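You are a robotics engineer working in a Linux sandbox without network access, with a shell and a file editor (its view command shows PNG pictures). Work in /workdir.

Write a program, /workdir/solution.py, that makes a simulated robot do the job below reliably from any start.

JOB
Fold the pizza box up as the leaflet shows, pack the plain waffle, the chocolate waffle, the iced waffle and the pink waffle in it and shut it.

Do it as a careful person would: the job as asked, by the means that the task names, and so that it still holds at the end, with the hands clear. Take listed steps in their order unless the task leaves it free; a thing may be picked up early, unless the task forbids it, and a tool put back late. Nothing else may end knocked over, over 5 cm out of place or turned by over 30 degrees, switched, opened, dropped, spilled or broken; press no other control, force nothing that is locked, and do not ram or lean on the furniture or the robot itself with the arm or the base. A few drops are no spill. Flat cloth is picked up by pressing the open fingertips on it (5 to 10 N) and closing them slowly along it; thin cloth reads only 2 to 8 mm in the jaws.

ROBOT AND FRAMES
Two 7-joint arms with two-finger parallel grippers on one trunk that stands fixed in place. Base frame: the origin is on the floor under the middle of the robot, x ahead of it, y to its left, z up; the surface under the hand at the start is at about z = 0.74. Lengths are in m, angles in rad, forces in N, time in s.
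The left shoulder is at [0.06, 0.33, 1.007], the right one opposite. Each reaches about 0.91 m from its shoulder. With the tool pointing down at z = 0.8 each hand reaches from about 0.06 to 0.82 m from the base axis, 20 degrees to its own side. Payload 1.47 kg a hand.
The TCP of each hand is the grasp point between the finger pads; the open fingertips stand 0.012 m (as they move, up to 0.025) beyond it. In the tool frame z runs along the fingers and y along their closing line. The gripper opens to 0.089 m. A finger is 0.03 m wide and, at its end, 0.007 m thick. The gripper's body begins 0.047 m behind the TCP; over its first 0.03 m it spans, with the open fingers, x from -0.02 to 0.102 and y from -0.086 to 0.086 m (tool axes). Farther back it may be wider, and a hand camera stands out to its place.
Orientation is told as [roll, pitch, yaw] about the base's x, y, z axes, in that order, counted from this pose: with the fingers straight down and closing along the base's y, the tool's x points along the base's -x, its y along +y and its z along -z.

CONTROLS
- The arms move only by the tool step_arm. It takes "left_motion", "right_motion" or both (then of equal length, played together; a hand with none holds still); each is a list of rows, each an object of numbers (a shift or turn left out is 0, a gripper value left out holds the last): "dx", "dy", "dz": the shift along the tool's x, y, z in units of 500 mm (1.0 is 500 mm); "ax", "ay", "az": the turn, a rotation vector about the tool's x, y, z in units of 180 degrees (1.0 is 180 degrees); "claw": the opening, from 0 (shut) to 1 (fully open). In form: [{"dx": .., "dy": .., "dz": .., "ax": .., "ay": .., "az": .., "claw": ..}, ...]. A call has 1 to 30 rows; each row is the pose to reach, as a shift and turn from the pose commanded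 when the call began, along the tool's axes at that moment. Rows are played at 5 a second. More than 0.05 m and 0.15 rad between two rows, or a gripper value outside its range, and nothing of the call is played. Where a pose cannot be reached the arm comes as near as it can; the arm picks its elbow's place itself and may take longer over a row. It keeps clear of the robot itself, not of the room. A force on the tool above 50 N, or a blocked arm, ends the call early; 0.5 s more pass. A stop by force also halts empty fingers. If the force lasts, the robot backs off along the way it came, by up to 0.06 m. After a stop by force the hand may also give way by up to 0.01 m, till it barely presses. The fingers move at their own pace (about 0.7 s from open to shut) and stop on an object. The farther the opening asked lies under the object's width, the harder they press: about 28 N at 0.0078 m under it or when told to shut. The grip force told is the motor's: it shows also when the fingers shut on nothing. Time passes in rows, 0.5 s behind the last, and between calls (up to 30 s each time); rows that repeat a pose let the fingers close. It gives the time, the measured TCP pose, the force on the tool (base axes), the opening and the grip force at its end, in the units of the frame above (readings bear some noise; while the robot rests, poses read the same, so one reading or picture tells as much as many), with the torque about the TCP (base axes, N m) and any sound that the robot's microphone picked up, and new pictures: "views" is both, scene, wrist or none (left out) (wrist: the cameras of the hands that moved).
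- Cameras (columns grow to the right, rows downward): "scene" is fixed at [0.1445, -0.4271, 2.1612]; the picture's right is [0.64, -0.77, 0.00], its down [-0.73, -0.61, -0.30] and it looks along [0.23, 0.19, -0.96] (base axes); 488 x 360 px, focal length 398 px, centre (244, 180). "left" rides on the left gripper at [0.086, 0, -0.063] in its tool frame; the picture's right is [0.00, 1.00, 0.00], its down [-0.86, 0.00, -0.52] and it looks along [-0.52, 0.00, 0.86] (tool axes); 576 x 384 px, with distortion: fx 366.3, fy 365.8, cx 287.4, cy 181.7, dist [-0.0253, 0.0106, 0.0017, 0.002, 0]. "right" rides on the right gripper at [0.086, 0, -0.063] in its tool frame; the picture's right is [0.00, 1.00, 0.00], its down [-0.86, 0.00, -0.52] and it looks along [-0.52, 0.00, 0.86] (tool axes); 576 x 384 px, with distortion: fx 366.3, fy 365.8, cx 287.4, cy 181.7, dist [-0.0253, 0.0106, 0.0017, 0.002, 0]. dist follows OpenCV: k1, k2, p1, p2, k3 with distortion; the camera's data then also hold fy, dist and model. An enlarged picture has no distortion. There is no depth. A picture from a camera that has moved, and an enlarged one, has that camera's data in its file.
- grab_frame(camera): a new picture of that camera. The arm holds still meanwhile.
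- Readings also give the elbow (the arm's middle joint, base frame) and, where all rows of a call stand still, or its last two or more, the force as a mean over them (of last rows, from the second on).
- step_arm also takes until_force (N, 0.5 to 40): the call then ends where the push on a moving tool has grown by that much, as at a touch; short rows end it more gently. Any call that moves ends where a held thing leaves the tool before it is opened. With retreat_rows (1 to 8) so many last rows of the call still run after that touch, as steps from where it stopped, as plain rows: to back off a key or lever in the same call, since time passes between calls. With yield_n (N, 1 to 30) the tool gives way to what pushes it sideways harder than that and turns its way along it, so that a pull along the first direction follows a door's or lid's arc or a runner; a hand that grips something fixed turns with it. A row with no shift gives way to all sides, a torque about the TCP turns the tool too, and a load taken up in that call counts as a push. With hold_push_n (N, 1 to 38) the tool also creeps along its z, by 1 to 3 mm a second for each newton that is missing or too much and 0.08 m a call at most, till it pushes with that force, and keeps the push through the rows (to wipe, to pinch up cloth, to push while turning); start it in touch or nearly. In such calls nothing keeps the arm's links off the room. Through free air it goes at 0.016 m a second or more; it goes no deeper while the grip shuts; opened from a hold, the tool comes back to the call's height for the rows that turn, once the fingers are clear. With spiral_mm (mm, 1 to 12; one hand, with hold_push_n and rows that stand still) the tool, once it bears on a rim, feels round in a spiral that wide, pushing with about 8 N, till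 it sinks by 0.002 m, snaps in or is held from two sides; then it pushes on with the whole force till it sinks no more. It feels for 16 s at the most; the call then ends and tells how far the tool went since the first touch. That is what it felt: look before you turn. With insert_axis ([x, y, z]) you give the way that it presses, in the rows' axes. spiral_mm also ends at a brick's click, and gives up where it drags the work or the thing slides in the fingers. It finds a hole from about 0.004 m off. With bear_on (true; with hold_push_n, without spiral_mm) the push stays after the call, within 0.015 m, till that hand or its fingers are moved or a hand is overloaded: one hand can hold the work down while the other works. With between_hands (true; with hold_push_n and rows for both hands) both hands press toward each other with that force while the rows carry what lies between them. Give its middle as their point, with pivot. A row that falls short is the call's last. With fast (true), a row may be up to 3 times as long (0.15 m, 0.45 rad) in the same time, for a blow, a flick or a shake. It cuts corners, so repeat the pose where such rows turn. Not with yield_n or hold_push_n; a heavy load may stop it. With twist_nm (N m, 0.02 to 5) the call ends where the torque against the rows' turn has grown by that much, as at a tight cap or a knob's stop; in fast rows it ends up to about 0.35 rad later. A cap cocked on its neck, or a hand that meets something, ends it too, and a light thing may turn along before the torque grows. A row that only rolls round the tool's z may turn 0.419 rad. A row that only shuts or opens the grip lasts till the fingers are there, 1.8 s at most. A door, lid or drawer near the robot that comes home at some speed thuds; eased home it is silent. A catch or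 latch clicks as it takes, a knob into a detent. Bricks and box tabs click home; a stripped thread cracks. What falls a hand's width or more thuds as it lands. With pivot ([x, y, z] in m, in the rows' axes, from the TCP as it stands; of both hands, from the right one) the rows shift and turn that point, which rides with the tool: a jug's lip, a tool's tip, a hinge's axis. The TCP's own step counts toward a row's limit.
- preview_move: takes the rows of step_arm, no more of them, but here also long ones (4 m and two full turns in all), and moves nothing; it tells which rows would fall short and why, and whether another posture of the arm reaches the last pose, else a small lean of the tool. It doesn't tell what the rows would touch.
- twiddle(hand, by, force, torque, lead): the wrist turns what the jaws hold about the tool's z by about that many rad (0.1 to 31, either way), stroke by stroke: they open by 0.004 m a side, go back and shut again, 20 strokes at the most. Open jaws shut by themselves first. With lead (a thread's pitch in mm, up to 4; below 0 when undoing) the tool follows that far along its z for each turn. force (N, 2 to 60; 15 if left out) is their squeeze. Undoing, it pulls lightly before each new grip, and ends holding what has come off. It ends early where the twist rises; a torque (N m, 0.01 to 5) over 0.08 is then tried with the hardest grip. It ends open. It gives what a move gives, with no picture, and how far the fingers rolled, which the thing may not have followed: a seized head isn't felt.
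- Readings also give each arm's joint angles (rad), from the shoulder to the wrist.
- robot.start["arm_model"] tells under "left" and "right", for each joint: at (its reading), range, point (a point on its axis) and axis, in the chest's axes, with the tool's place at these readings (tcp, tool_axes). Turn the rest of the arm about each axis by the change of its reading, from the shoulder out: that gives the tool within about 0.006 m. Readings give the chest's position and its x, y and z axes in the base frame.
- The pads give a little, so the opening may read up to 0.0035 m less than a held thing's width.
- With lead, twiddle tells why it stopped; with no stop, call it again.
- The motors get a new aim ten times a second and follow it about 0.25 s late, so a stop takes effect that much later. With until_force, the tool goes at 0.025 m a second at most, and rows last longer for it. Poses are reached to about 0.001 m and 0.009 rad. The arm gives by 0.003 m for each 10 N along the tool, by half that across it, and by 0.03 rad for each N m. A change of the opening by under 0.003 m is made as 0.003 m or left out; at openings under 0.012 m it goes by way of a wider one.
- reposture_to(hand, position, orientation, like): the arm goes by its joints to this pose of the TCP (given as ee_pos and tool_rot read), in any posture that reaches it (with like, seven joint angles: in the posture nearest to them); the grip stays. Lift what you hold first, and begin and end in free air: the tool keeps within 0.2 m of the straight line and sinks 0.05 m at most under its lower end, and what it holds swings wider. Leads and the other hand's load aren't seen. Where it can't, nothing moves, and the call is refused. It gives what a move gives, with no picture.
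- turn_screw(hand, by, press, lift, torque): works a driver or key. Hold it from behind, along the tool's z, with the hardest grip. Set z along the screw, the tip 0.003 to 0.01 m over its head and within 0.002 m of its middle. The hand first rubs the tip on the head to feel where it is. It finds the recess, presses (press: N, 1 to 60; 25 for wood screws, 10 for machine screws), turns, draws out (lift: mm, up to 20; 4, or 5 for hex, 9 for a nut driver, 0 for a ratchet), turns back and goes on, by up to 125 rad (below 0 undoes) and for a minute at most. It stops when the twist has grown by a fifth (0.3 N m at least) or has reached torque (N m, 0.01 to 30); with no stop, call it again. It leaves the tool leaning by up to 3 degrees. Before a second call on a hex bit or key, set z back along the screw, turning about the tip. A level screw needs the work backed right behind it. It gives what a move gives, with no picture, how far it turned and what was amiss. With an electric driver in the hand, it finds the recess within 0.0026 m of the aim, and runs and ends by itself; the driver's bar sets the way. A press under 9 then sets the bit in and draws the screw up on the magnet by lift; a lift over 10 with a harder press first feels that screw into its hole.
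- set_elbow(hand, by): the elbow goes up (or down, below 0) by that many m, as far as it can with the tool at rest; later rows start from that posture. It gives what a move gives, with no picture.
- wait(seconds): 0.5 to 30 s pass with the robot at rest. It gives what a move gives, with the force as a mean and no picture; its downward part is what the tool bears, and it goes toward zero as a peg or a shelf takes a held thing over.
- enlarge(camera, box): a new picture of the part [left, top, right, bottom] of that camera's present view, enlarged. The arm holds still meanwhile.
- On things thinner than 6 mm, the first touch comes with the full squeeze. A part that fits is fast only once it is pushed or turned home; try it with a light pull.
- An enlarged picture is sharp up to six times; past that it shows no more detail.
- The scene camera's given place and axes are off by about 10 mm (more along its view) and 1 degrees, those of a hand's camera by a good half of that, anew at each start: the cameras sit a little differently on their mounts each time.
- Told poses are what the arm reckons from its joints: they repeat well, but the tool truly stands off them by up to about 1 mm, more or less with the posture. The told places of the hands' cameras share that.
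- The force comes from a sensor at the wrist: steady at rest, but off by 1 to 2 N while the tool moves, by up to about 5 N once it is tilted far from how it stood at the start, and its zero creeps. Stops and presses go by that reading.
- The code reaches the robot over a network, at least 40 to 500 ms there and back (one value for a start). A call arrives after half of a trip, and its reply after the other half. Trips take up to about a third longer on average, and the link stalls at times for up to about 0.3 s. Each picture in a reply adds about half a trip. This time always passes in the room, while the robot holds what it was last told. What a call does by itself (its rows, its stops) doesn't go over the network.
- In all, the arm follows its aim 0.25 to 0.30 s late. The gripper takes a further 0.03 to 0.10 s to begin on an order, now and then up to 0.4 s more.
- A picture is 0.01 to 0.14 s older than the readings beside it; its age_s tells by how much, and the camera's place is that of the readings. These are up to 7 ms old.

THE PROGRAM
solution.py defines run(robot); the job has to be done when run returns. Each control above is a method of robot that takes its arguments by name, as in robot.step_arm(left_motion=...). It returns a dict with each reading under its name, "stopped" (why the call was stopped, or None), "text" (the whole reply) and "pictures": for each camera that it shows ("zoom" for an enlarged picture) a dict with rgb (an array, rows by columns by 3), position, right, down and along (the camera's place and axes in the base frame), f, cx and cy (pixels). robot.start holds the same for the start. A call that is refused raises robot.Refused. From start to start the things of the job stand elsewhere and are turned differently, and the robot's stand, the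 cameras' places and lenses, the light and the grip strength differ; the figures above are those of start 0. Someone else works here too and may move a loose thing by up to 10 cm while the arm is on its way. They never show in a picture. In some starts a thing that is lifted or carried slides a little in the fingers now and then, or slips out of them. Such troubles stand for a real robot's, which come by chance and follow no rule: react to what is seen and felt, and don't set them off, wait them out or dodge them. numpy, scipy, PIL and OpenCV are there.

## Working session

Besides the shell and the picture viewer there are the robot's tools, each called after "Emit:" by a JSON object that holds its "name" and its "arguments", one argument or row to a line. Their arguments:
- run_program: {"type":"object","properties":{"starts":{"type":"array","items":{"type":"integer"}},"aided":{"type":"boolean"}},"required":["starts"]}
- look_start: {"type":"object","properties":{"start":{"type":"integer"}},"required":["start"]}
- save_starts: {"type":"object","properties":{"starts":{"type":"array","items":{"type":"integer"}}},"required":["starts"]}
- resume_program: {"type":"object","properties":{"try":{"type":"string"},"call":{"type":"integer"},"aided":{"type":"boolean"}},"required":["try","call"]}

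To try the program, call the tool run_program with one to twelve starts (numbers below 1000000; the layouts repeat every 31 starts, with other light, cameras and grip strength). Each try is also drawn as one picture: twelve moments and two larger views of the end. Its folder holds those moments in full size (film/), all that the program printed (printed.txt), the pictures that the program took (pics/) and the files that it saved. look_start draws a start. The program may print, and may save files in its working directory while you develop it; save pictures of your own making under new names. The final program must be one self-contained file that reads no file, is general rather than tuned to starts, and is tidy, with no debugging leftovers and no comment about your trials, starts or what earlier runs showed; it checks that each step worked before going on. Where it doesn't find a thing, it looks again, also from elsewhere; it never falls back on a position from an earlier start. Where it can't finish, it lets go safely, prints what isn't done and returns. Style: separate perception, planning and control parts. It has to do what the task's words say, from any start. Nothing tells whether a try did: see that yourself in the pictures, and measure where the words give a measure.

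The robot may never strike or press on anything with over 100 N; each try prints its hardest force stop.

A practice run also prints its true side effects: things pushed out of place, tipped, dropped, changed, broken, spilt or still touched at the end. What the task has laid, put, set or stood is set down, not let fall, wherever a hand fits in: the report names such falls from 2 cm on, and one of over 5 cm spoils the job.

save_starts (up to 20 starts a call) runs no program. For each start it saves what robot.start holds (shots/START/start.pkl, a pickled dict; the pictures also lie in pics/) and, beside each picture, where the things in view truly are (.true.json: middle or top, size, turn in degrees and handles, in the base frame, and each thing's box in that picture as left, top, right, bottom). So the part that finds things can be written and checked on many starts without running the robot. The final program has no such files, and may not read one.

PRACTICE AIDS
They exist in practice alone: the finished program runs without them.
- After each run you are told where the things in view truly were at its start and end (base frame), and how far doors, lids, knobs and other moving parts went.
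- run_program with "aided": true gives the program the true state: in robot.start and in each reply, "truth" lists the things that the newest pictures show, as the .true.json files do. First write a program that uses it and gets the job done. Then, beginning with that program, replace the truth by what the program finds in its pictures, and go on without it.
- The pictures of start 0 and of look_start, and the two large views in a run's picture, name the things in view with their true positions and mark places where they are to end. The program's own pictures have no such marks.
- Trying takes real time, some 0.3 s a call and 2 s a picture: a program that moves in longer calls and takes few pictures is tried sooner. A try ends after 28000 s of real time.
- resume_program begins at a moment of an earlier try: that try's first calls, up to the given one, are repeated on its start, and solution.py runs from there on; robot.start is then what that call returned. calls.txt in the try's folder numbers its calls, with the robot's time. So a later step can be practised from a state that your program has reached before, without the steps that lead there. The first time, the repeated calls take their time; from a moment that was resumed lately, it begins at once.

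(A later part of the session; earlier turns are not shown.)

```bash
cd /workdir; cat src/a_geometry.py src/b_model.py
```

```text
"""Folds the pizza box as its leaflet shows, packs the four waffles in it and shuts it.

Lengths are in mm and angles in degrees, except where the robot itself is addressed.
The box's frame lies on the table under the middle of its base: v points to the front wall,
u across it (away from the robot). The parts: geometry, perception, planning, control, job.
"""
import itertools
import re
from contextlib import suppress
from dataclasses import dataclass, field, replace

import cv2
import numpy as np
from scipy import ndimage
from scipy.spatial.transform import Rotation

# ======================================================================== geometry

U, V, UP = np.eye(3)
ZERO = np.zeros(3)
TABLE_Z = 740.0
HANDS = ("left", "right")
OTHER = {"left": "right", "right": "left"}
SIDE = {"left": 1, "right": -1}
FULL_GAP = 88.8
FINGERS_DOWN = np.diag([-1.0, 1.0, -1.0])


class Trouble(Exception):
    """A step did not go as it should."""


def vec(*values):
    return np.array(values, float)


def unit(vector):
    return np.asarray(vector, float) / np.linalg.norm(vector)


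def heading(angle):
    """The plane unit vector at that angle."""
    return vec(np.cos(np.radians(angle)), np.sin(np.radians(angle)))


def angle_of(vector):
    return np.degrees(np.arctan2(vector[1], vector[0]))


def wrap(angle, period=360.0):
    return (angle + period / 2) % period - period / 2


def turn_by(rotation_vector):
    return Rotation.from_rotvec(rotation_vector, degrees=True).as_matrix()


def turn_of(matrix):
    return Rotation.from_matrix(matrix).as_rotvec(degrees=True)


def tool_axes(along, camera_side):
    """Axes of a tool whose fingers point `along` and whose camera stands out to `camera_side`."""
    z = unit(along)
    x = unit(camera_side - z * (camera_side @ z))
    return np.column_stack([x, np.cross(z, x), z])


def leaning(lean, toward, camera_side):
    """Axes of a downward tool whose body leans by `lean` to the level direction `toward`."""
    return tool_axes(-UP - np.tan(np.radians(lean)) * toward, camera_side)


def fingertip(gap):
    """How far the fingertips stand beyond the tool's centre point at that opening."""
    return np.sqrt(55.0 ** 2 - (gap / 2 - 9.0) ** 2) - 29.3


@dataclass(frozen=True)
class Way:
    """A hand's aim: the tool's point `tip` (tool axes) is at `point` and bears `force` (N) there."""
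    point: np.ndarray
    axes: np.ndarray
    tip: np.ndarray = field(default_factory=ZERO.copy)
    gap: float = 0.0
    force: np.ndarray = field(default_factory=ZERO.copy)

    @property
    def tcp(self):
        return self.point - self.axes @ self.tip

    def but(self, **changes):
        return replace(self, **changes)

    def shifted(self, shift):
        return self.but(point=self.point + shift)

    def lifted(self, height):
        return self.but(point=self.point + UP * height, force=ZERO)

    def about(self, tip):
        return self.but(point=self.point + self.axes @ (tip - self.tip), tip=tip)

    def toward(self, goal, share):
        here = self.about(goal.tip)
        return Way(here.point + (goal.point - here.point) * share,
                   here.axes @ turn_by(turn_of(here.axes.T @ goal.axes) * share), goal.tip,
                   here.gap + (goal.gap - here.gap) * share, here.force + (goal.force - here.force) * share)


@dataclass(frozen=True)
class Frame:
    """A place and a turn on the table."""
    x: float
    y: float
    turn: float

    @property
    def origin(self):
        return vec(self.x, self.y, TABLE_Z)

    @property
    def axes(self):
        cos, sin = heading(self.turn)
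        return np.array([[cos, -sin, 0], [sin, cos, 0], [0, 0, 1]])

    def outer(self, points):
        return points @ self.axes.T + self.origin

    def inner(self, points):
        return (points - self.origin) @ self.axes

    def carry(self, way):
        """The same way, told in the robot's frame."""
        return way.but(point=self.outer(way.point), axes=self.axes @ way.axes, force=self.axes @ way.force)

    def place(self, inner):
        """A frame that is given within this one, told in the robot's frame."""
        return Frame(*self.outer(vec(inner.x, inner.y, 0))[:2], self.turn + inner.turn)

    def within(self, outer):
        """This frame, told within another."""
        return Frame(*outer.inner(self.origin)[:2], self.turn - outer.turn)

    def toward(self, goal, share):
        return Frame(self.x + (goal.x - self.x) * share, self.y + (goal.y - self.y) * share,
                     self.turn + wrap(goal.turn - self.turn) * share)

    def apart(self, other):
        """The distance and the angle between two frames."""
        return np.hypot(self.x - other.x, self.y - other.y), abs(wrap(self.turn - other.turn))


# The blank, as it lies flat: creases and cut edges.
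CARD = 3.0
HALF_WIDTH, HALF_LENGTH, WALL = 101.5, 106.6, 48.2
EAR_CREASE = 103.0
WALL_TOP, INNER_WALL = 6.7, 46.3
LID_HALF_WIDTH, LID_LENGTH, WING = 97.2, 202.8, 39.7
INNER_CREASE = HALF_LENGTH + WALL + WALL_TOP
LID_CREASE = -HALF_LENGTH - WALL
FLAP_CREASE = LID_CREASE - LID_LENGTH

# A waffle's frame has u across it and v along it, toward the end that bears no topping.
WAFFLES = ("plain", "chocolate", "iced", "pink")
WAFFLE_WIDTH, WAFFLE_LENGTH, WAFFLE_HEIGHT = 52.0, 78.0, 19.0
BOARD_WIDTH, BOARD_LENGTH, BOARD_HEIGHT = 185.0, 270.0, 8.0


@dataclass(frozen=True)
class Panel:
    """A piece of the blank: what it hangs on, a point of that crease, the way out from it, its outline."""
    parent: str
    crease: tuple
    outward: np.ndarray
    outline: list


def _panels():
    def mirrored(half):
        return half + [(-u, v) for u, v in reversed(half)]

    def strip(half_width, start, end):
        return mirrored([(half_width, start), (half_width, end)])

    inner_end = INNER_CREASE + INNER_WALL
    panels = {
        "base": Panel("", (0, 0), V, strip(HALF_WIDTH, -HALF_LENGTH, HALF_LENGTH)),
        "front wall": Panel("base", (0, HALF_LENGTH), V, strip(HALF_WIDTH, HALF_LENGTH, HALF_LENGTH + WALL)),
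        "wall top": Panel("front wall", (0, HALF_LENGTH + WALL), V, strip(99, HALF_LENGTH + WALL, INNER_CREASE)),
        "inner wall": Panel("wall top", (0, INNER_CREASE), V, mirrored(
            [(99, INNER_CREASE), (96, inner_end), (73, inner_end), (70, inner_end + 3), (41, inner_end + 3), (38, inner_end)])),
        "back wall": Panel("base", (0, -HALF_LENGTH), -V, strip(HALF_WIDTH, LID_CREASE, -HALF_LENGTH)),
        "lid": Panel("back wall", (0, LID_CREASE), -V, strip(LID_HALF_WIDTH, FLAP_CREASE, LID_CREASE)),
        "flap": Panel("lid", (0, FLAP_CREASE), -V, mirrored([(92, FLAP_CREASE), (80, FLAP_CREASE - 39)])),
    }
    rim = HALF_WIDTH + WALL
    for name, s in (("far", 1), ("near", -1)):
        def sided(outline):
            return [(s * u, v) for u, v in outline]

        panels[name + " side"] = Panel("base", (s * HALF_WIDTH, 0), s * U, sided(
            [(HALF_WIDTH, -EAR_CREASE), (rim, -EAR_CREASE), (rim, EAR_CREASE), (HALF_WIDTH, EAR_CREASE)]))
        for end, t, tip in ((" front ear", 1, 163.6), (" back ear", -1, 159.0)):
            panels[name + end] = Panel(name + " side", (0, t * EAR_CREASE), t * V, sided(
                [(103, t * EAR_CREASE), (148, t * EAR_CREASE), (148, t * (tip - 20)), (138, t * tip), (103, t * tip)]))
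        panels[name + " wing"] = Panel("lid", (s * LID_HALF_WIDTH, 0), s * U, sided(
            [(LID_HALF_WIDTH, -160), (109, -164.5), (119.5, -175.5), (LID_HALF_WIDTH + WING, -205.5),
             (LID_HALF_WIDTH + WING, -335), (LID_HALF_WIDTH, -350.8)]))
    return panels


PANELS = _panels()


def placements(folds):
    """Each panel's turn and shift from its flat place, for the given crease angles."""
    placed = {"": (np.eye(3), ZERO)}
    for name, panel in PANELS.items():
        turn, shift = placed[panel.parent]
        if folds.get(name):
            pivot = vec(*panel.crease, CARD / 2)
            own = turn_by(np.cross(panel.outward, UP) * folds[name])
            turn, shift = turn @ own, turn @ (pivot - own @ pivot) + shift
        placed[name] = turn, shift
    return placed


def at_height(outline, height):
    return np.column_stack([np.asarray(outline, float), np.full(len(outline), float(height))])


def rectangle(width, length, middle=0.0):
    return at_height([(a * width / 2, middle + b * length / 2) for a, b in ((1, 1), (-1, 1), (-1, -1), (1, -1))], 0)


def faces(folds):
    """Both faces of every panel, as polygons in the box's frame."""
    placed = placements(folds)
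    return [at_height(panel.outline, z) @ placed[name][0].T + placed[name][1] for name, panel in PANELS.items() for z in (0, CARD)]


def along_outline(outline, spacing):
    """Points along a polygon, clear of its corners, and the direction at each."""
    points, directions = [], []
    for start, end in zip(np.array(outline, float), np.roll(outline, -1, axis=0)):
        count = int(np.linalg.norm(end - start) // spacing)
        points += [start + (end - start) * (k + 0.5) / count for k in range(count)]
        directions += [unit(end - start)] * count
    return np.array(points), np.array(directions)
```

```bash
cd /workdir; cat src/c_perception.py
```

```text
# ====================================================================== perception

class View:
    """A picture and its camera. `mounts` holds each camera's mounting error: a shift and a turn in its own axes."""
    # Against the table's wood, as logarithms: green over red, blue over green, brightness.
    TINTS = {"wood": (0, 0, 0), "plain": (0.25, -0.58, 0.05), "chocolate": (0.2, 0.02, -0.84), "iced": (0.57, 0.14, 0.7),
             "pink": (0.15, 0.27, 0.4), "board": (0.52, 0.14, -0.23), "card": (0.4, -0.22, 0.41), "finger": (0.55, 0.2, -1.2)}

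    def __init__(self, camera, picture, mounts):
        self.camera, self.mounts = camera, mounts
        self.rgb = np.asarray(picture["rgb"], np.float32)
        self.told_place = np.array(picture["position"]) * 1000
        self.told_axes = Rotation.from_matrix(np.column_stack([picture[key] for key in ("right", "down", "along")])).as_matrix()
        self.focal = vec(picture["f"], picture.get("fy", picture["f"]))
        self.centre = vec(picture["cx"], picture["cy"]) - 0.5
        self.lens = picture.get("dist", np.zeros(5))
        red, green, blue = np.moveaxis(cv2.GaussianBlur(self.rgb, (0, 0), 0.8) + 1, 2, 0)
        self.wood = (green < 0.62 * red) & (green > 0.25 * red) & (blue > 0.55 * green) & (blue < green) & (red > 40)
        self.card = (green > 0.63 * red) & (green < 0.93 * red) & (blue > 0.42 * green) & (blue < 0.76 * green) & (red > 55)
        self.dark = np.maximum(red, green) < 55
        self.wood_colour = np.median(self.rgb[self.wood], axis=0) if self.wood.sum() > 1000 else vec(164, 84, 62)

    def project(self, points, mount=None):
        """The pixels of points in the robot's frame; far outside the picture for those out of sight."""
        mount = self.mounts[self.camera] if mount is None else mount
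        seen = ((points - self.told_place) @ self.told_axes - mount[:3]) @ turn_by(mount[3:])
        depth = np.maximum(seen[..., 2], 1.0)
        x, y = np.clip(seen[..., 0] / depth, -3, 3), np.clip(seen[..., 1] / depth, -3, 3)
        k1, k2, p1, p2, k3 = self.lens
        square = np.minimum(x * x + y * y, 1.5)
        radial = 1 + square * (k1 + square * (k2 + square * k3))
        bent = np.stack([x * radial + 2 * p1 * x * y + p2 * (square + 2 * x * x),
                         y * radial + 2 * p2 * x * y + p1 * (square + 2 * y * y)], axis=-1)
        return bent * self.focal + self.centre

    def inside(self, pixels, margin=0):
        size = vec(*self.rgb.shape[1::-1])
        return np.all((pixels >= margin) & (pixels <= size - 1 - margin), axis=-1)

    @staticmethod
    def sample(image, pixels):
        """The image's values at an array of pixels (rows, columns, 2); zero outside."""
        return cv2.remap(image.astype(np.float32), pixels.astype(np.float32), None, cv2.INTER_LINEAR)

    def silhouette(self, polygons):
        mask = np.zeros(self.rgb.shape[:2], np.uint8)
        for polygon in polygons:
            cv2.fillPoly(mask, [np.round(self.project(polygon) * 16).astype(np.int32)], 1, shift=4)
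        return mask

    def cardness(self):
        """A mix of the colours that is zero on the wood and on grey, and grows with the share of card."""
        weights = np.cross(self.wood_colour, np.ones(3))
        return self.rgb @ (weights / weights[1]).astype(np.float32)

    def tints(self, grid, height):
        """For each known tint, the cells of a level plane that show it."""
        pixels = self.project(grid.points(height))
        colours = cv2.GaussianBlur(self.sample(cv2.GaussianBlur(self.rgb, (0, 0), 1), pixels), (0, 0), 2 / grid.cell)
        red, green, blue = np.moveaxis(np.log((colours + 8) / (self.wood_colour + 8)), 2, 0)
        tint = np.dstack([green - red, blue - green, (red + green + blue) / 3])
        nearest = np.argmin([np.linalg.norm((tint - known) * (1, 1, 0.35), axis=2) for known in self.TINTS.values()], axis=0)
        return {name: (nearest == i) & self.inside(pixels) for i, name in enumerate(self.TINTS)}

    def relief(self, grid, height):
        """The fine light and shade on a level plane, scaled to its own contrast."""
        def blurred(image, width):
            return cv2.GaussianBlur(image, (0, 0), width / grid.cell)

        level = np.log(self.sample(self.rgb.mean(axis=2), self.project(grid.points(height))) + 8)
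        detail = blurred(level, 1) - blurred(level, 5)
        return detail / np.sqrt(blurred(detail ** 2, 5) + 0.03 ** 2)


@dataclass(frozen=True)
class Grid:
    """Square cells on a level plane: rows along x, columns along y."""
    x: float
    y: float
    rows: int
    columns: int
    cell: float

    @classmethod
    def around(cls, point, reach, cell):
        count = int(2 * reach / cell) + 1
        return cls(point[0] - reach, point[1] - reach, count, count, cell)

    def points(self, height=0.0):
        rows, columns = np.mgrid[:self.rows, :self.columns]
        return np.dstack([self.x + rows * self.cell, self.y + columns * self.cell, np.full(rows.shape, TABLE_Z + height)])

    def index(self, points):
        return (points[..., :2] - (self.x, self.y)) / self.cell

    def lookup(self, image, points):
        rows, columns = np.moveaxis(np.round(self.index(points)).astype(int), -1, 0)
        return image[np.clip(rows, 0, self.rows - 1), np.clip(columns, 0, self.columns - 1)]

    def mask(self, polygons):
        mask = np.zeros((self.rows, self.columns), np.uint8)
        for polygon in polygons:
            cv2.fillPoly(mask, [np.round(self.index(polygon)[:, ::-1] * 16).astype(np.int32)], 1, shift=4)
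        return mask


TABLE_GRID = Grid(100.0, -950.0, 276, 426, 4.0)


def best_match(grid, layers, pattern, reach, turns, within=np.inf):
    """The frame in which the stamps `pattern(grid, frame)` agree best with the layers, and the share that agrees.

    With `within`, only frames that near to the grid's middle count.
    """
    stamp_grid = Grid.around(ZERO, round(reach / grid.cell) * grid.cell, grid.cell)
    cells = grid.points()
    allowed = np.linalg.norm(cells - cells.mean(axis=(0, 1)), axis=2) <= within
    best = (-np.inf, None)
    for turn in turns:
        stamps = np.array(pattern(stamp_grid, Frame(0, 0, turn)), np.float32)
        score = sum(cv2.filter2D(layer.astype(np.float32), -1, stamp, borderType=cv2.BORDER_CONSTANT) for layer, stamp in zip(layers, stamps))
        score = np.where(allowed, score / stamps.clip(0).sum(), -np.inf)
        place = np.unravel_index(np.argmax(score), score.shape)
        if score[place] > best[0]:
            best = (score[place], Frame(*cells[place][:2], turn))
    return best[1], best[0]


def search_box(views, folds, turns):
    """Roughly where the box is, from the patch that it covers on the table."""
    evidence = np.zeros((TABLE_GRID.rows, TABLE_GRID.columns), np.float32)
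    for view in views:
        pixels = view.project(TABLE_GRID.points())
        evidence += view.sample(view.card, pixels) - view.sample(view.wood, pixels)
    polygons = faces(folds)

    def pattern(grid, frame):
        mask = grid.mask([frame.outer(polygon) for polygon in polygons])
        return [1.7 * mask - 0.7 * ndimage.binary_dilation(mask, iterations=10)]

    return best_match(TABLE_GRID, [np.clip(evidence, -1, 1)], pattern, 460, turns)


class Rim:
    """Points of the box's outline in one view, and where the picture shows them."""
    SAMPLES = {name: along_outline(panel.outline, 5.0) for name, panel in PANELS.items()}

    def __init__(self, view, frame, folds, search):
        self.view = view
        placed = placements(folds)
        mask = view.silhouette([frame.outer(polygon) for polygon in faces(folds)])
        found = [self._outer_points(name, frame, placed[name], mask, side) for name in PANELS for side in (1, -1)]
        self.names, self.flat, pixels, self.normals = (np.concatenate(part) for part in zip(*found))
        self.expected = self.names
        shift, clear = self._edges(pixels, search) if len(pixels) else (np.zeros(0), np.zeros(0, bool))
        self.targets = (pixels + self.normals * shift[:, None])[clear]
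        self.names, self.flat, self.normals = self.names[clear], self.flat[clear], self.normals[clear]

    def _outer_points(self, name, frame, placement, mask, side):
        def shown(flat):
            return self.view.project(frame.outer(flat @ placement[0].T + placement[1]))

        points, directions = self.SAMPLES[name]
        under, over = at_height(points, 0), at_height(points, CARD)
        tangents = shown(at_height(points + directions, CARD)) - shown(over)
        normals = side * tangents[:, ::-1] * (1, -1) / (np.linalg.norm(tangents, axis=1, keepdims=True) + 1e-9)
        flat = np.where((((shown(over) - shown(under)) * normals).sum(axis=1) > 0)[:, None], over, under)
        pixels = shown(flat)
        covered = self.view.sample(mask, pixels[:, None] + normals[:, None] * vec(-3, 1.8, 5)[:, None])
        keep = (covered[:, 0] > 0.9) & (covered[:, 1] < 0.4) & (covered[:, 2] < 0.1) & self.view.inside(pixels, 8)
        return np.full(keep.sum(), name, object), flat[keep], pixels[keep], normals[keep]

    def _edges(self, pixels, search):
        """How far along each normal the card ends, and whether that edge is clear to see."""
        view, gap = self.view, 6
        offsets = np.arange(-search - gap / 2, search + gap / 2 + 0.1, 0.5)
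        path = pixels[:, None] + self.normals[:, None] * offsets[:, None]
        level = view.sample(view.cardness(), path)
        card = view.sample(view.card, path)
        backdrop = view.sample(~view.card & ~view.dark, path)
        inner, outer = level[:, :-2 * gap], level[:, 2 * gap:]
        clear = (card[:, :-2 * gap] > 0.5) & (backdrop[:, 2 * gap:] > 0.5) & (inner > 1.8 * outer)
        slope = level[:, gap - 2:-gap - 2] - level[:, gap + 2:2 - gap]
        best = np.argmax(slope * clear * (1 - 0.3 * np.abs(offsets[gap:-gap]) / search), axis=1)
        rows = np.arange(len(pixels))
        window = level[rows[:, None], best[:, None] + np.arange(2 * gap + 1)]
        share = np.clip((window - window[:, -1:]) / np.maximum(window[:, :1] - window[:, -1:], 1e-3), 0, 1)
        return offsets[best] + 0.5 * (share.sum(axis=1) - 0.5), clear[rows, best]

    def misses(self, frame, placed, mount):
        points = np.empty_like(self.flat)
        for name in set(self.names):
            own = self.names == name
            points[own] = self.flat[own] @ placed[name][0].T + placed[name][1]
        return ((self.view.project(frame.outer(points), mount) - self.targets) * self.normals).sum(axis=1)


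@dataclass(frozen=True)
class Sighting:
    """Where the box stands, how it is folded, and how well that fits the pictures."""
    frame: Frame
    folds: dict
    agreement: float = 0.0


def fit_box(views, frame, folds, loose=(), cameras=(), searches=(14, 7, 3, 2)):
    """Fits the box's outline to the views: its frame, the `loose` creases and the mounts of `cameras`."""
    mounts, expected = views[0].mounts, dict(folds)
    spread = np.r_[50, 50, 10, np.full(len(loose), 8.0), np.tile(vec(6, 6, 8, 0.7, 0.7, 0.7), len(cameras))]
    prior = np.r_[frame.x, frame.y, frame.turn, [expected.get(name, 0.0) for name in loose], np.zeros(6 * len(cameras))]
    values = np.r_[prior[:3 + len(loose)], np.ravel([mounts[camera] for camera in cameras])]

    def unpack(values):
        own = dict(zip(cameras, values[3 + len(loose):].reshape(-1, 6)))
        return Frame(*values[:3]), {**expected, **dict(zip(loose, values[3:]))}, {**mounts, **own}

    def misses(values):
        frame, folds, trial = unpack(values)
        placed = placements(folds)
        return np.concatenate([rim.misses(frame, placed, trial[rim.view.camera]) for rim in rims])

    for search in searches:
        frame, folds, _ = unpack(values)
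        rims = [Rim(view, frame, folds, search) for view in views]
        for _ in range(4):
            miss = misses(values)
            slopes = np.column_stack([(misses(values + step) - miss) * 1e3 for step in np.diag(spread * 1e-3)])
            weights = 0.25 / (1 + (miss / (0.25 * search)) ** 2) ** 2
            normal = slopes.T @ (slopes * weights[:, None]) + np.eye(len(values))
            values = values - spread * np.linalg.solve(normal, slopes.T @ (weights * miss) + (values - prior) / spread)
        mounts.update(unpack(values)[2])
    agreement = (np.abs(misses(values)) < 1.2).sum() / max(1, sum(len(rim.expected) for rim in rims))
    return Sighting(*unpack(values)[:2], agreement)


def likeliest(views, sightings):
    """Of several sightings, the one whose outline takes in the most card and the least wood; the earlier, if in doubt."""
    def score(seen):
        polygons = [seen.frame.outer(polygon) for polygon in faces(seen.folds)]
        return sum(int((view.silhouette(polygons) * (view.card.astype(int) - view.wood)).sum()) for view in views)

    return sightings[int(np.argmax([score(seen) - 3 * rank for rank, seen in enumerate(sightings)]))]


def rib_stamp(grid, frame):
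    """The light and shade of a waffle's top."""
    u, v, _ = np.moveaxis(frame.inner(grid.points()), 2, 0)
    on_top = (np.abs(u) < WAFFLE_WIDTH / 2 - 1) & (np.abs(v) < WAFFLE_LENGTH / 2 - 1)
    return -(np.cos(2 * np.pi * u / 16.0) + np.cos(2 * np.pi * v / 14.8)) * on_top


def waffle_masks(name, grid, frame):
    """The cells of a waffle's coated part, of its bare end and of a ring around it."""
    whole, end, around = (grid.mask([frame.outer(rectangle(*size))]).astype(float) for size in (
        (WAFFLE_WIDTH, WAFFLE_LENGTH), (WAFFLE_WIDTH, 18, 30), (WAFFLE_WIDTH + 24, WAFFLE_LENGTH + 24)))
    bare = whole * end * (name != "plain")
    return whole - bare, bare, around - whole


@dataclass(frozen=True)
class Waffle:
    """Where a waffle lies, and how high its underside is over the table."""
    frame: Frame
    floor: float


def find_waffle(view, name, near, reach, box, floor=None):
    """The waffle, if the view shows its colours and its ribs within `reach` of `near`."""
    def pattern(grid, frame):
        coated, bare, ring = waffle_masks(name, grid, frame)
        return [coated - 0.4 * (bare + ring), bare - 0.2 * ring, 1.2 * rib_stamp(grid, frame)]

    grid, height = Grid.around(near, reach + 60, 2.0), CARD if floor is None else floor
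    tints = view.tints(grid, height + WAFFLE_HEIGHT / 2)
    layers = [tints[name], tints["plain"], view.relief(grid, height + WAFFLE_HEIGHT)]
    frame, _ = best_match(grid, layers, pattern, 66, range(0, 180 if name == "plain" else 360, 5))
    coated, _, ring = (mask > 0 for mask in waffle_masks(name, grid, frame))
    if floor is None:
        on_table = tints["wood"][ring].sum() > tints["board"][ring].sum()
        floor = CARD if np.abs(box.inner(frame.origin)).max() < HALF_WIDTH else 0.0 if on_table else BOARD_HEIGHT
    close = Grid.around(frame.origin, 62, 1.0)
    frame, ribs = best_match(close, [view.relief(close, floor + WAFFLE_HEIGHT)], lambda grid, frame: [rib_stamp(grid, frame)],
                             48, frame.turn + np.arange(-6, 6.1, 1), within=7)
    SCORES[:] = tints[name][coated].mean(), ribs, tints["wood"][ring].mean(), tints["board"][ring].mean()
    return Waffle(frame, floor) if tints[name][coated].mean() > 0.5 and ribs > 1.0 else None


SCORES = []


class Room:
    """The table and what else stands on it, as signed distances on TABLE_GRID."""

    def __init__(self, views, box):
        grid = TABLE_GRID
        ahead = grid.points()[..., 0]
        wood, top = np.zeros((2, *ahead.shape), bool)
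        for view in views:
            shown = (view.sample(view.wood, view.project(grid.points())) > 0.5) & ~view.tints(grid, 0)["board"]
            shown = ndimage.binary_opening(shown, iterations=2)
            may_be_table_front = (view.told_place[0] < ahead) & (ahead < 470)
            wood, top = wood | shown, top | shown & ~may_be_table_front
        blank = ndimage.binary_dilation(grid.mask([box.frame.outer(polygon) for polygon in faces(box.folds)]), iterations=2)
        parts, _ = ndimage.label(wood | blank)
        wood &= parts == grid.lookup(parts, box.frame.origin)
        cells = grid.points()[wood & top][:, :2].astype(np.float32)
        table = grid.mask([cv2.convexHull(cells)[:, 0]]) > 0
        self.right_end = float(cells[:, 1].min())
        self.within_table = -self._distance(table)
        self.board, self.board_match = self.search_board(views, grid)
        self.place_board(self.board)
        tall = ndimage.binary_opening(table & ~wood & ~blank & (self.from_board > 22), iterations=4)
        self.from_stand = self._distance(np.maximum.accumulate(tall, axis=0))

    @staticmethod
    def search_board(views, grid):
        """The waffles' board: a dark grey rectangle with wood around it."""
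        tints = [view.tints(grid, BOARD_HEIGHT) for view in views]
        grey, wood = (np.clip(sum(tint[name].astype(int) - tint[other] for tint in tints), 0, 1)
                      for name, other in (("board", "wood"), ("wood", "board")))

        def pattern(grid, frame):
            inner, whole, around = (grid.mask([frame.outer(rectangle(BOARD_WIDTH + more, BOARD_LENGTH + more))]).astype(float)
                                    for more in (-40, 0, 40))
            return [2 * whole - inner - around, around - 2 * whole]

        return best_match(grid, [grey, wood], pattern, 192, range(0, 180, 4))

    def place_board(self, frame):
        self.board = frame
        self.from_board = self._distance(TABLE_GRID.mask([frame.outer(rectangle(BOARD_WIDTH, BOARD_LENGTH))]) > 0)

    def clearance(self, points):
        """How far each point stays from the board with its waffles, from the leaning stand and from the table's right end."""
        height = points[..., 2] - TABLE_Z
        return np.minimum.reduce([np.maximum(TABLE_GRID.lookup(self.from_board, points), height - 30) - 8,
                                  TABLE_GRID.lookup(self.from_stand, points) + 0.45 * height - 15, points[..., 1] - self.right_end - 15])

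    @staticmethod
    def _distance(mask):
        if not mask.any():
            return np.full(mask.shape, 1000.0)
        return (ndimage.distance_transform_edt(~mask) - ndimage.distance_transform_edt(mask)) * TABLE_GRID.cell
```

```bash
cd /workdir; sed -n 1,300p src/d_planning.py
```

```text
# ======================================================================== planning

SHOULDER = {"left": vec(60, 330, 1007), "right": vec(60, -330, 1007)}
EASY_SPAN = {"left": 470, "right": 300}
BRACING_REACH = 730.0
TIP, TIP_HALF_WIDTH, TIP_HALF_THICKNESS = 25.3, 15.5, 6.3
TIP_MIDDLE = vec(0, 0, TIP)
EYE = vec(86, 0, -63)
EYE_AXES = np.column_stack([V, unit([-0.856, 0, -0.517]), unit([-0.517, 0, 0.856])])


def hand_parts(gap):
    """The hand as boxes in tool axes: (lowest corner, highest corner)."""
    half, tip = gap / 2, fingertip(gap)
    parts = [((-14, -52 - 0.39 * gap, -70), (14, 52 + 0.39 * gap, tip - 60)),
             ((-38, -52, -160), (38, 52, -47)), ((-57, -16, -120), (-33, 16, -80)),
             ((76, -18, -97), (111, 18, -64)), ((38, -10, -125), (90, 10, -90)), ((-48, -48, -300), (48, 48, -160))]
    for thickness, start, end in ((6.3, 8, 0), (13, 46, 8), (36, 60, 46)):
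        parts += [((-15.5, half, tip - start), (15.5, half + thickness, tip - end)),
                  ((-15.5, -half - thickness, tip - start), (15.5, -half, tip - end))]
    return np.array(parts, float)


def hand_points(way, spacing):
    """Points all over the hand."""
    clouds = [np.stack(np.meshgrid(*[np.linspace(a, b, int(np.ceil((b - a) / spacing)) + 1) for a, b in zip(low, high)]), -1).reshape(-1, 3)
              for low, high in hand_parts(way.gap)]
    return np.concatenate(clouds) @ way.axes.T + way.tcp


def wrist_span(hand, tcp, along):
    """How far the wrist is from the shoulder."""
    flange = tcp - 247 * along - SHOULDER[hand]
    axial = (flange * along).sum(axis=-1)
    radial = np.sqrt(np.maximum((flange ** 2).sum(axis=-1) - axial ** 2, 0))
    return np.hypot(axial, radial - 76)


def spare_reach(hand, tcp, along):
    """By how much the wrist stays within the span that the arm can give it."""
    span = wrist_span(hand, tcp, along)
    return np.minimum(640 - span, span - 180)


def viewing(eye, target, top, gap=0.0):
    """The way that has the hand's camera at `eye`, looking at `target` with `top` upward in the picture."""
    along = unit(target - eye)
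    down = unit(along * (top @ along) - top)
    return Way(eye, np.column_stack([np.cross(down, along), down, along]) @ EYE_AXES.T, EYE, gap)


def watching(hand, target, top, height=380.0, aside=ZERO, gap=0.0):
    """The hand's camera above `target`, or as nearly above it as the arm is at ease."""
    outward = unit((target - SHOULDER[hand]) * (1, 1, 0))
    ways = [viewing(target + aside + UP * height + outward * shift, target, top, gap) for shift in sorted(range(-480, 240, 30), key=abs)]
    spans = np.array([wrist_span(hand, way.tcp, way.axes[:, 2]) for way in ways])
    return ways[int(np.argmin(np.abs(spans - np.clip(spans, EASY_SPAN[hand], 615))))]


def resting(hand):
    return watching(hand, vec(500, SIDE[hand] * 440, TABLE_Z), U, 450)


def lean_and_roll(hand, way):
    """The tool's lean as a rotation vector in the upright tool's axes, and how far its camera is turned from pointing away from the shoulder."""
    across = np.cross(-UP, way.axes[:, 2])
    sine = np.linalg.norm(across)
    lean = across / max(sine, 1e-9) * np.degrees(np.arctan2(sine, -way.axes[2, 2]))
    upright = turn_by(-lean) @ way.axes
    return lean @ upright, wrap(angle_of(upright[:, 0]) - angle_of(way.tcp - SHOULDER[hand]))


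def route(hand, here, goal, height):
    """Up to `height` over the table, across and down, with the wrist rolling the way that its stops allow."""
    start, end = (way.about(ZERO).lifted(max(0.0, TABLE_Z + height - way.tcp[2])) for way in (here, goal))
    (first_lean, first_roll), (last_lean, last_roll) = lean_and_roll(hand, start), lean_and_roll(hand, end)
    count = int(max(abs(last_roll - first_roll) / 40, np.linalg.norm(end.point - start.point) / 220)) + 1
    ways = [start]
    for share in np.arange(1, count + 1) / count:
        way = start.toward(end, share)
        camera_side = vec(*heading(angle_of(way.point - SHOULDER[hand]) + first_roll + (last_roll - first_roll) * share), 0)
        ways.append(way.but(axes=tool_axes(-UP, camera_side) @ turn_by(first_lean + (last_lean - first_lean) * share)))
    return ways + [goal]


@dataclass(frozen=True)
class Stroke:
    """Ways for one or both hands, played in rows of `step` mm; at its end the worker may have to feel the card."""
    ways: dict
    step: float
    feels_push: bool = False
    feels_card: bool = False


@dataclass(frozen=True)
class Step:
    """One fold: `worker` plays the strokes while the other hand pins the box down with `grip`.

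    A stretched arm can't brace hard, so a grip is best kept within `grip_reach` of its shoulder.
    """
    name: str
    worker: str
    grip: Way
    strokes: list
    result: dict
    grip_reach: float = np.inf


def pin(hand, u, v, press, lean):
    """The fingertip pressed into the card, with the hand leaning to its own side and so out of the way."""
    toward = V * SIDE[hand]
    if lean > 36:
        return Way(vec(u, v, 0), leaning(lean, toward, -toward), vec(-TIP_HALF_WIDTH, 0, TIP), force=UP * press)
    return Way(vec(u, v, 0), leaning(lean, toward, U), vec(0, -SIDE[hand] * TIP_HALF_THICKNESS, TIP), force=UP * press)


class Hinged:
    """Ways for the narrow side of the right hand's shut fingers at a panel that is hinged on the table."""
    YIELD_MOMENT = 330.0

    def __init__(self, crease, outward, width, camera_side, dodge=0):
        self.crease, self.outward, self.width = vec(*crease, 0), outward, width
        self.axes = turn_by(U * dodge) @ leaning(1, outward, camera_side)
        self.tip = vec(-(outward @ camera_side) * TIP_HALF_WIDTH, TIP_HALF_THICKNESS * (dodge > 0), TIP)

    def way(self, out, height, outward_force=0.0, upward_force=0.0):
        return Way(self.crease + self.outward * out + UP * height, self.axes, self.tip,
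                   force=self.outward * outward_force + UP * upward_force)

    def arc(self, angle, radius, aside, edgewise=0.0, bending=0.0):
        along, across = heading(angle), heading(angle - 90)
        return self.way(*(radius * along + aside * across + (0, CARD / 2)), *(edgewise * along + bending * across))

    def meet(self, press):
        """Down to the table beside the cut edge, and hard against that edge."""
        edge = self.width
        return [self.way(edge + 6, 0), self.way(edge + 6, 0, 0, 3), self.way(edge, 0, 2, 3),
                self.way(edge, 0, press / 2, 3), self.way(edge, 0.3, press, 2)]

    def lift(self, press):
        """Takes the edge up by friction, far enough for the finger to get under it afterwards."""
        bending = self.YIELD_MOMENT / self.width
        return [self.arc(angle, self.width, 1.2, press, bending * min(angle / 18, 1)) for angle in (4, 10, 18, 27, 36, 45)]

    def leave(self):
        return self.way(self.width + 6, self.width * 0.71)

    def on_face(self, angle, load):
        radius = self.width * np.interp(angle, (90, 120), (0.68, 0.88))
        return self.arc(angle, radius, CARD / 2, 0, load * np.interp(angle, (135, 140, 146, 155), (200, 400, 800, 1100)) / radius)

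    def sweep(self, top):
        """From under the edge over to `top`, well past where the crease is to come to rest."""
        ways = [self.way(self.width - 2, 3)]
        for angle in (30, 45, 60, 75):
            cos, sin = heading(angle)
            ways.append(self.way(self.width * cos + 1.5 * sin, self.width * (sin - 0.3), 0.8 * self.YIELD_MOMENT / self.width))
        return ways + [self.on_face(angle, 1) for angle in (90, 105, 120, 135, 140, 146, 155, top) if 90 <= angle <= top]

    def retreat(self, top):
        return [self.on_face(angle, 0) for angle in (140, 120, 105, 90) if angle < top] + [self.way(self.width + 6, 30)]


def raise_panel(name, grip, lifted, swept, press, top, rest):
    def stroke(ways, step, **checks):
        return Stroke({"right": ways}, step, **checks)

    return Step(name, "right", grip, [
        stroke([lifted.way(lifted.width + 6, 70), lifted.way(lifted.width + 6, 5)], 30), stroke(lifted.meet(press), 4),
        stroke(lifted.lift(press), 3), stroke([lifted.leave()], 5), stroke([swept.way(swept.width + 6, 3)], 30),
        stroke(swept.sweep(top), 6), stroke(swept.retreat(top) + [swept.way(swept.width + 6, 70)], 14)], {name: rest},
        BRACING_REACH if lifted.outward[0] < 0 else np.inf)


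SIGN = {"near": -1, "far": 1}


def side_step(which, lean):
    s = SIGN[which]
    step = raise_panel(which + " side", pin("left", 0, 50, 28, lean), Hinged((s * HALF_WIDTH, 24), s * U, WALL, U),
                       Hinged((s * HALF_WIDTH, -40), s * U, WALL, U, 8), 20, 166, 90)
    return replace(step, result={**step.result, which + " front ear": -41, which + " back ear": -41})


def wing_step(which, lean):
    s = SIGN[which]
    return raise_panel(which + " wing", pin("left", min(s * 25, 0), -220, 27, lean), Hinged((s * LID_HALF_WIDTH, -250), s * U, WING, U),
                       Hinged((s * LID_HALF_WIDTH, -300), s * U, WING, U, 8), 21, 172, 98)


def flap_step(lean):
    flap = Hinged((0, FLAP_CREASE), -V, 39, -V)
    return raise_panel("flap", pin("left", 0, -220, 25, lean), flap, flap, 20, 76, 38)


def ear_step(which, end, lean):
    """Swings an ear in round its upright crease, and then sets the side that it hangs on upright again."""
    s, t = SIGN[which], 1 if end == "front" else -1
    worker = "left" if t > 0 else "right"
    grip = pin("right", 0, -70, 22, 28) if t > 0 else pin("left", 0, 15, 22, 26)
    axes = leaning(lean, unit([-1, t, 0]), U)
    finger = np.array([(x, y, z) for x in (-15.5, 15.5) for y, z in ((-8, 0), (8, 0), (-8, -30), (8, -30))]) @ axes.T

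    def pushing(angle, clear=0):
        cos, sin = heading(angle)
        along, normal = vec(-s * sin, t * cos, 0), vec(s * cos, t * sin, 0)
        weights = np.exp(-(finger @ normal) / 4)
        contact = vec(s * 103, t * EAR_CREASE, 22) + 38 * along + (CARD / 2 + clear) * normal
        return Way(contact - weights @ finger / weights.sum() * (1, 1, 0), axes, TIP_MIDDLE)

    def stroke(ways, step):
        return Stroke({worker: ways}, step)

    start = pushing(-45, 14)
    back = [pushing(angle) for angle in (141, 114, 87, 60)]
    strokes = [stroke([start.lifted(50), start], 30), stroke([pushing(angle) for angle in (*range(-45, 91, 15), 105, 126, 147, 168, 168)], 8),
               stroke(back + [back[-1].lifted(50)], 15)]
    if t > 0:
        nudge = Way(vec(s * (HALF_WIDTH - 3 + TIP_HALF_WIDTH), 70, 31), axes, TIP_MIDDLE)
        beside = nudge.shifted(s * U * 28)
        strokes += [stroke([beside.lifted(40), beside], 30), stroke([nudge, nudge], 6), stroke([beside, beside.lifted(40)], 30)]
    return Step(f"{which} {end} ear", worker, grip, strokes, {f"{which} {end} ear": 90})


def front_point(wall, top, inner, radius, aside):
    """(v, z) of a point on the inner wall, `radius` from its crease, for those three crease angles."""
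    angle = wall + top + inner
    return vec(HALF_LENGTH, CARD / 2) + WALL * heading(wall) + WALL_TOP * heading(wall + top) + radius * heading(angle) + aside * heading(angle - 90)


def front_step(sideways=0):
    """Stands the front wall up, rolls its inner wall over the ears and presses the tabs into their slots."""
    grip = pin("right", 0, -75, 33, 32)

    def finger(place, edge, force=(0, 0), lean=1):
        axes = turn_by(-V * sideways) @ leaning(lean, V, -V)
        return Way(vec(0, *place), axes, vec(edge * TIP_HALF_WIDTH, 0, TIP), force=vec(0, *force))

    def stroke(ways, step, **checks):
        return Stroke({"left": ways}, step, **checks)

    def lifting(angle):
        top = min(angle / 2, 14 - max(angle - 28, 0) * 0.15)
        return finger(front_point(0, top, angle - top, INNER_WALL, 1.2), 1, 18 * heading(angle) + 6.6 * min(angle / 30, 1) * heading(angle - 90))

    def under(wall, top, inner):
        place = front_point(wall, top, inner, INNER_WALL, 1.5) - 10 * heading(max(wall + top + inner, 72))
        return finger(place, 1, (2.5, -1.5), 20)

    def on(wall, top, inner, radius, press, lean, edge, direction):
        return finger(front_point(wall, top, inner, radius, 1.5), edge, press * heading(direction), lean)

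    def on_top(height, press=0):
        return finger((101, height), 0, (0, press), 0)

    edge = INNER_CREASE + INNER_WALL
    return Step("front wall", "left", grip, [
        stroke([finger((edge + 6, 70), 1), finger((edge + 6, 5), 1)], 30),
        stroke([finger((edge + 6, 0), 1), finger((edge + 6, 0), 1, (0, 3)), finger((edge, 0), 1, (2, 3)),
                finger((edge, 0), 1, (9, 3)), finger((edge, 0.3), 1, (18, 2))], 4),
        stroke([lifting(angle) for angle in (4, 10, 18, 28, 38, 48, 56, 63)], 3),
        stroke([finger((edge, 36), 1), finger((edge + 6, 20), 1, lean=8), finger((edge + 6, 7), 1, lean=8)], 8),
        stroke([finger((edge - 4, 7), 1, lean=8), under(4, 4, 26), under(8, 5, 31), under(18, 7, 36), under(30, 7, 38)], 5),
        stroke([on(48, 8, 38, 36, 2.5, 25, 1, 10), on(70, 8, 38, 36, 2.5, 25, 1, 20), on(91, 9, 38, 36, 3.5, 25, 1, 30)], 7),
        stroke([on(91, 14, 49, 5.5, 14, 25, -1, 64), on(91, 20, 44, 5.5, 22, 25, -1, 65)], 3, feels_push=True),
        stroke([on(91, 35, 36, 5.5, 20, 25, -1, 72), on(91, 50, 34, 5.5, 16, 22, -1, 85),
                on(91, 70, 33, 6, 14, 18, -1, 90), on(91, 88, 33, 7, 13, 14, -1, 90)], 2),
        stroke([on(91, 95, 40, 13, 11, 8, -1, 100), on(91, 98, 50, 22, 9, 2, -1, 118), on(91, 98, 58, 32, 6, -3, -1, 135),
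                finger((80, 5), -1, (-6, 1), -5)], 3),
        stroke([finger((v, 5.5), -1, (-press, -0.25 * press), -5) for v, press in ((82, 12), (84, 17), (88, 21), (93, 23), (97, 23))], 2),
        stroke([finger((95, 5.5), -1, lean=-5), finger((90, 15), -1, lean=0), finger((90, 60), -1, lean=0), on_top(60)], 10),
        stroke([on_top(51.5), on_top(51.5, 20)], 3),
        stroke([on_top(52), on_top(75)], 10)], {"front wall": 90, "wall top": 90, "inner wall": 90})


def lid_point(wall, lid, radius, aside):
    """A point on the lid's middle line, `radius` from its crease, for those two crease angles."""
    place = vec(-HALF_LENGTH, CARD / 2) + WALL * heading(180 - wall) + radius * heading(180 - wall - lid) + aside * heading(270 - wall - lid)
    return vec(0, *place)


def on_flap(wall, lid, gap=0.0, back=0.0, pull=0.0, lean=None):
    """The jaws round the flap, which serves as the lid's handle."""
    axes = leaning(-20 + 0.68 * (wall + lid) if lean is None else lean, V, U)
    return Way(lid_point(wall, lid, LID_LENGTH, 0), axes, vec(0, 0, 34 + back), gap, vec(0, *(-pull * heading(180 - wall - lid))))


def lid_step(lay_flat):
    """Creases the back wall by standing the lid up; then lays it flat for the wings, or leaves it leaning back."""
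    grip = pin("left", 0, 15, 18, 26)

    def stroke(ways, step=15, **checks):
        return Stroke({"right": ways}, step, **checks)

    strokes = [stroke([on_flap(0, 0, 49, 80), on_flap(0, 0, 49, 40)], 30), stroke([on_flap(0, 0, 49), on_flap(0, 0), on_flap(0, 0), on_flap(0, 0)]),
               stroke([on_flap(wall, lid, pull=2) for wall, lid in ((4, 3), (10, 7), (20, 8), (30, 7))]
                      + [on_flap(wall, 5, pull=1) for wall in (45, 60, 75, 92, 92)], feels_card=True)]
    if lay_flat:
        strokes.append(stroke([on_flap(wall, 0) for wall in (75, 60, 45, 30, 15)] + [on_flap(0, 0, lean=-5), on_flap(0, 0, lean=8)], 25))
        strokes.append(stroke([on_flap(0, 0, 44, lean=0), on_flap(0, 0, 49, lean=0), on_flap(0, 0, 49, 70, lean=0)]))
```

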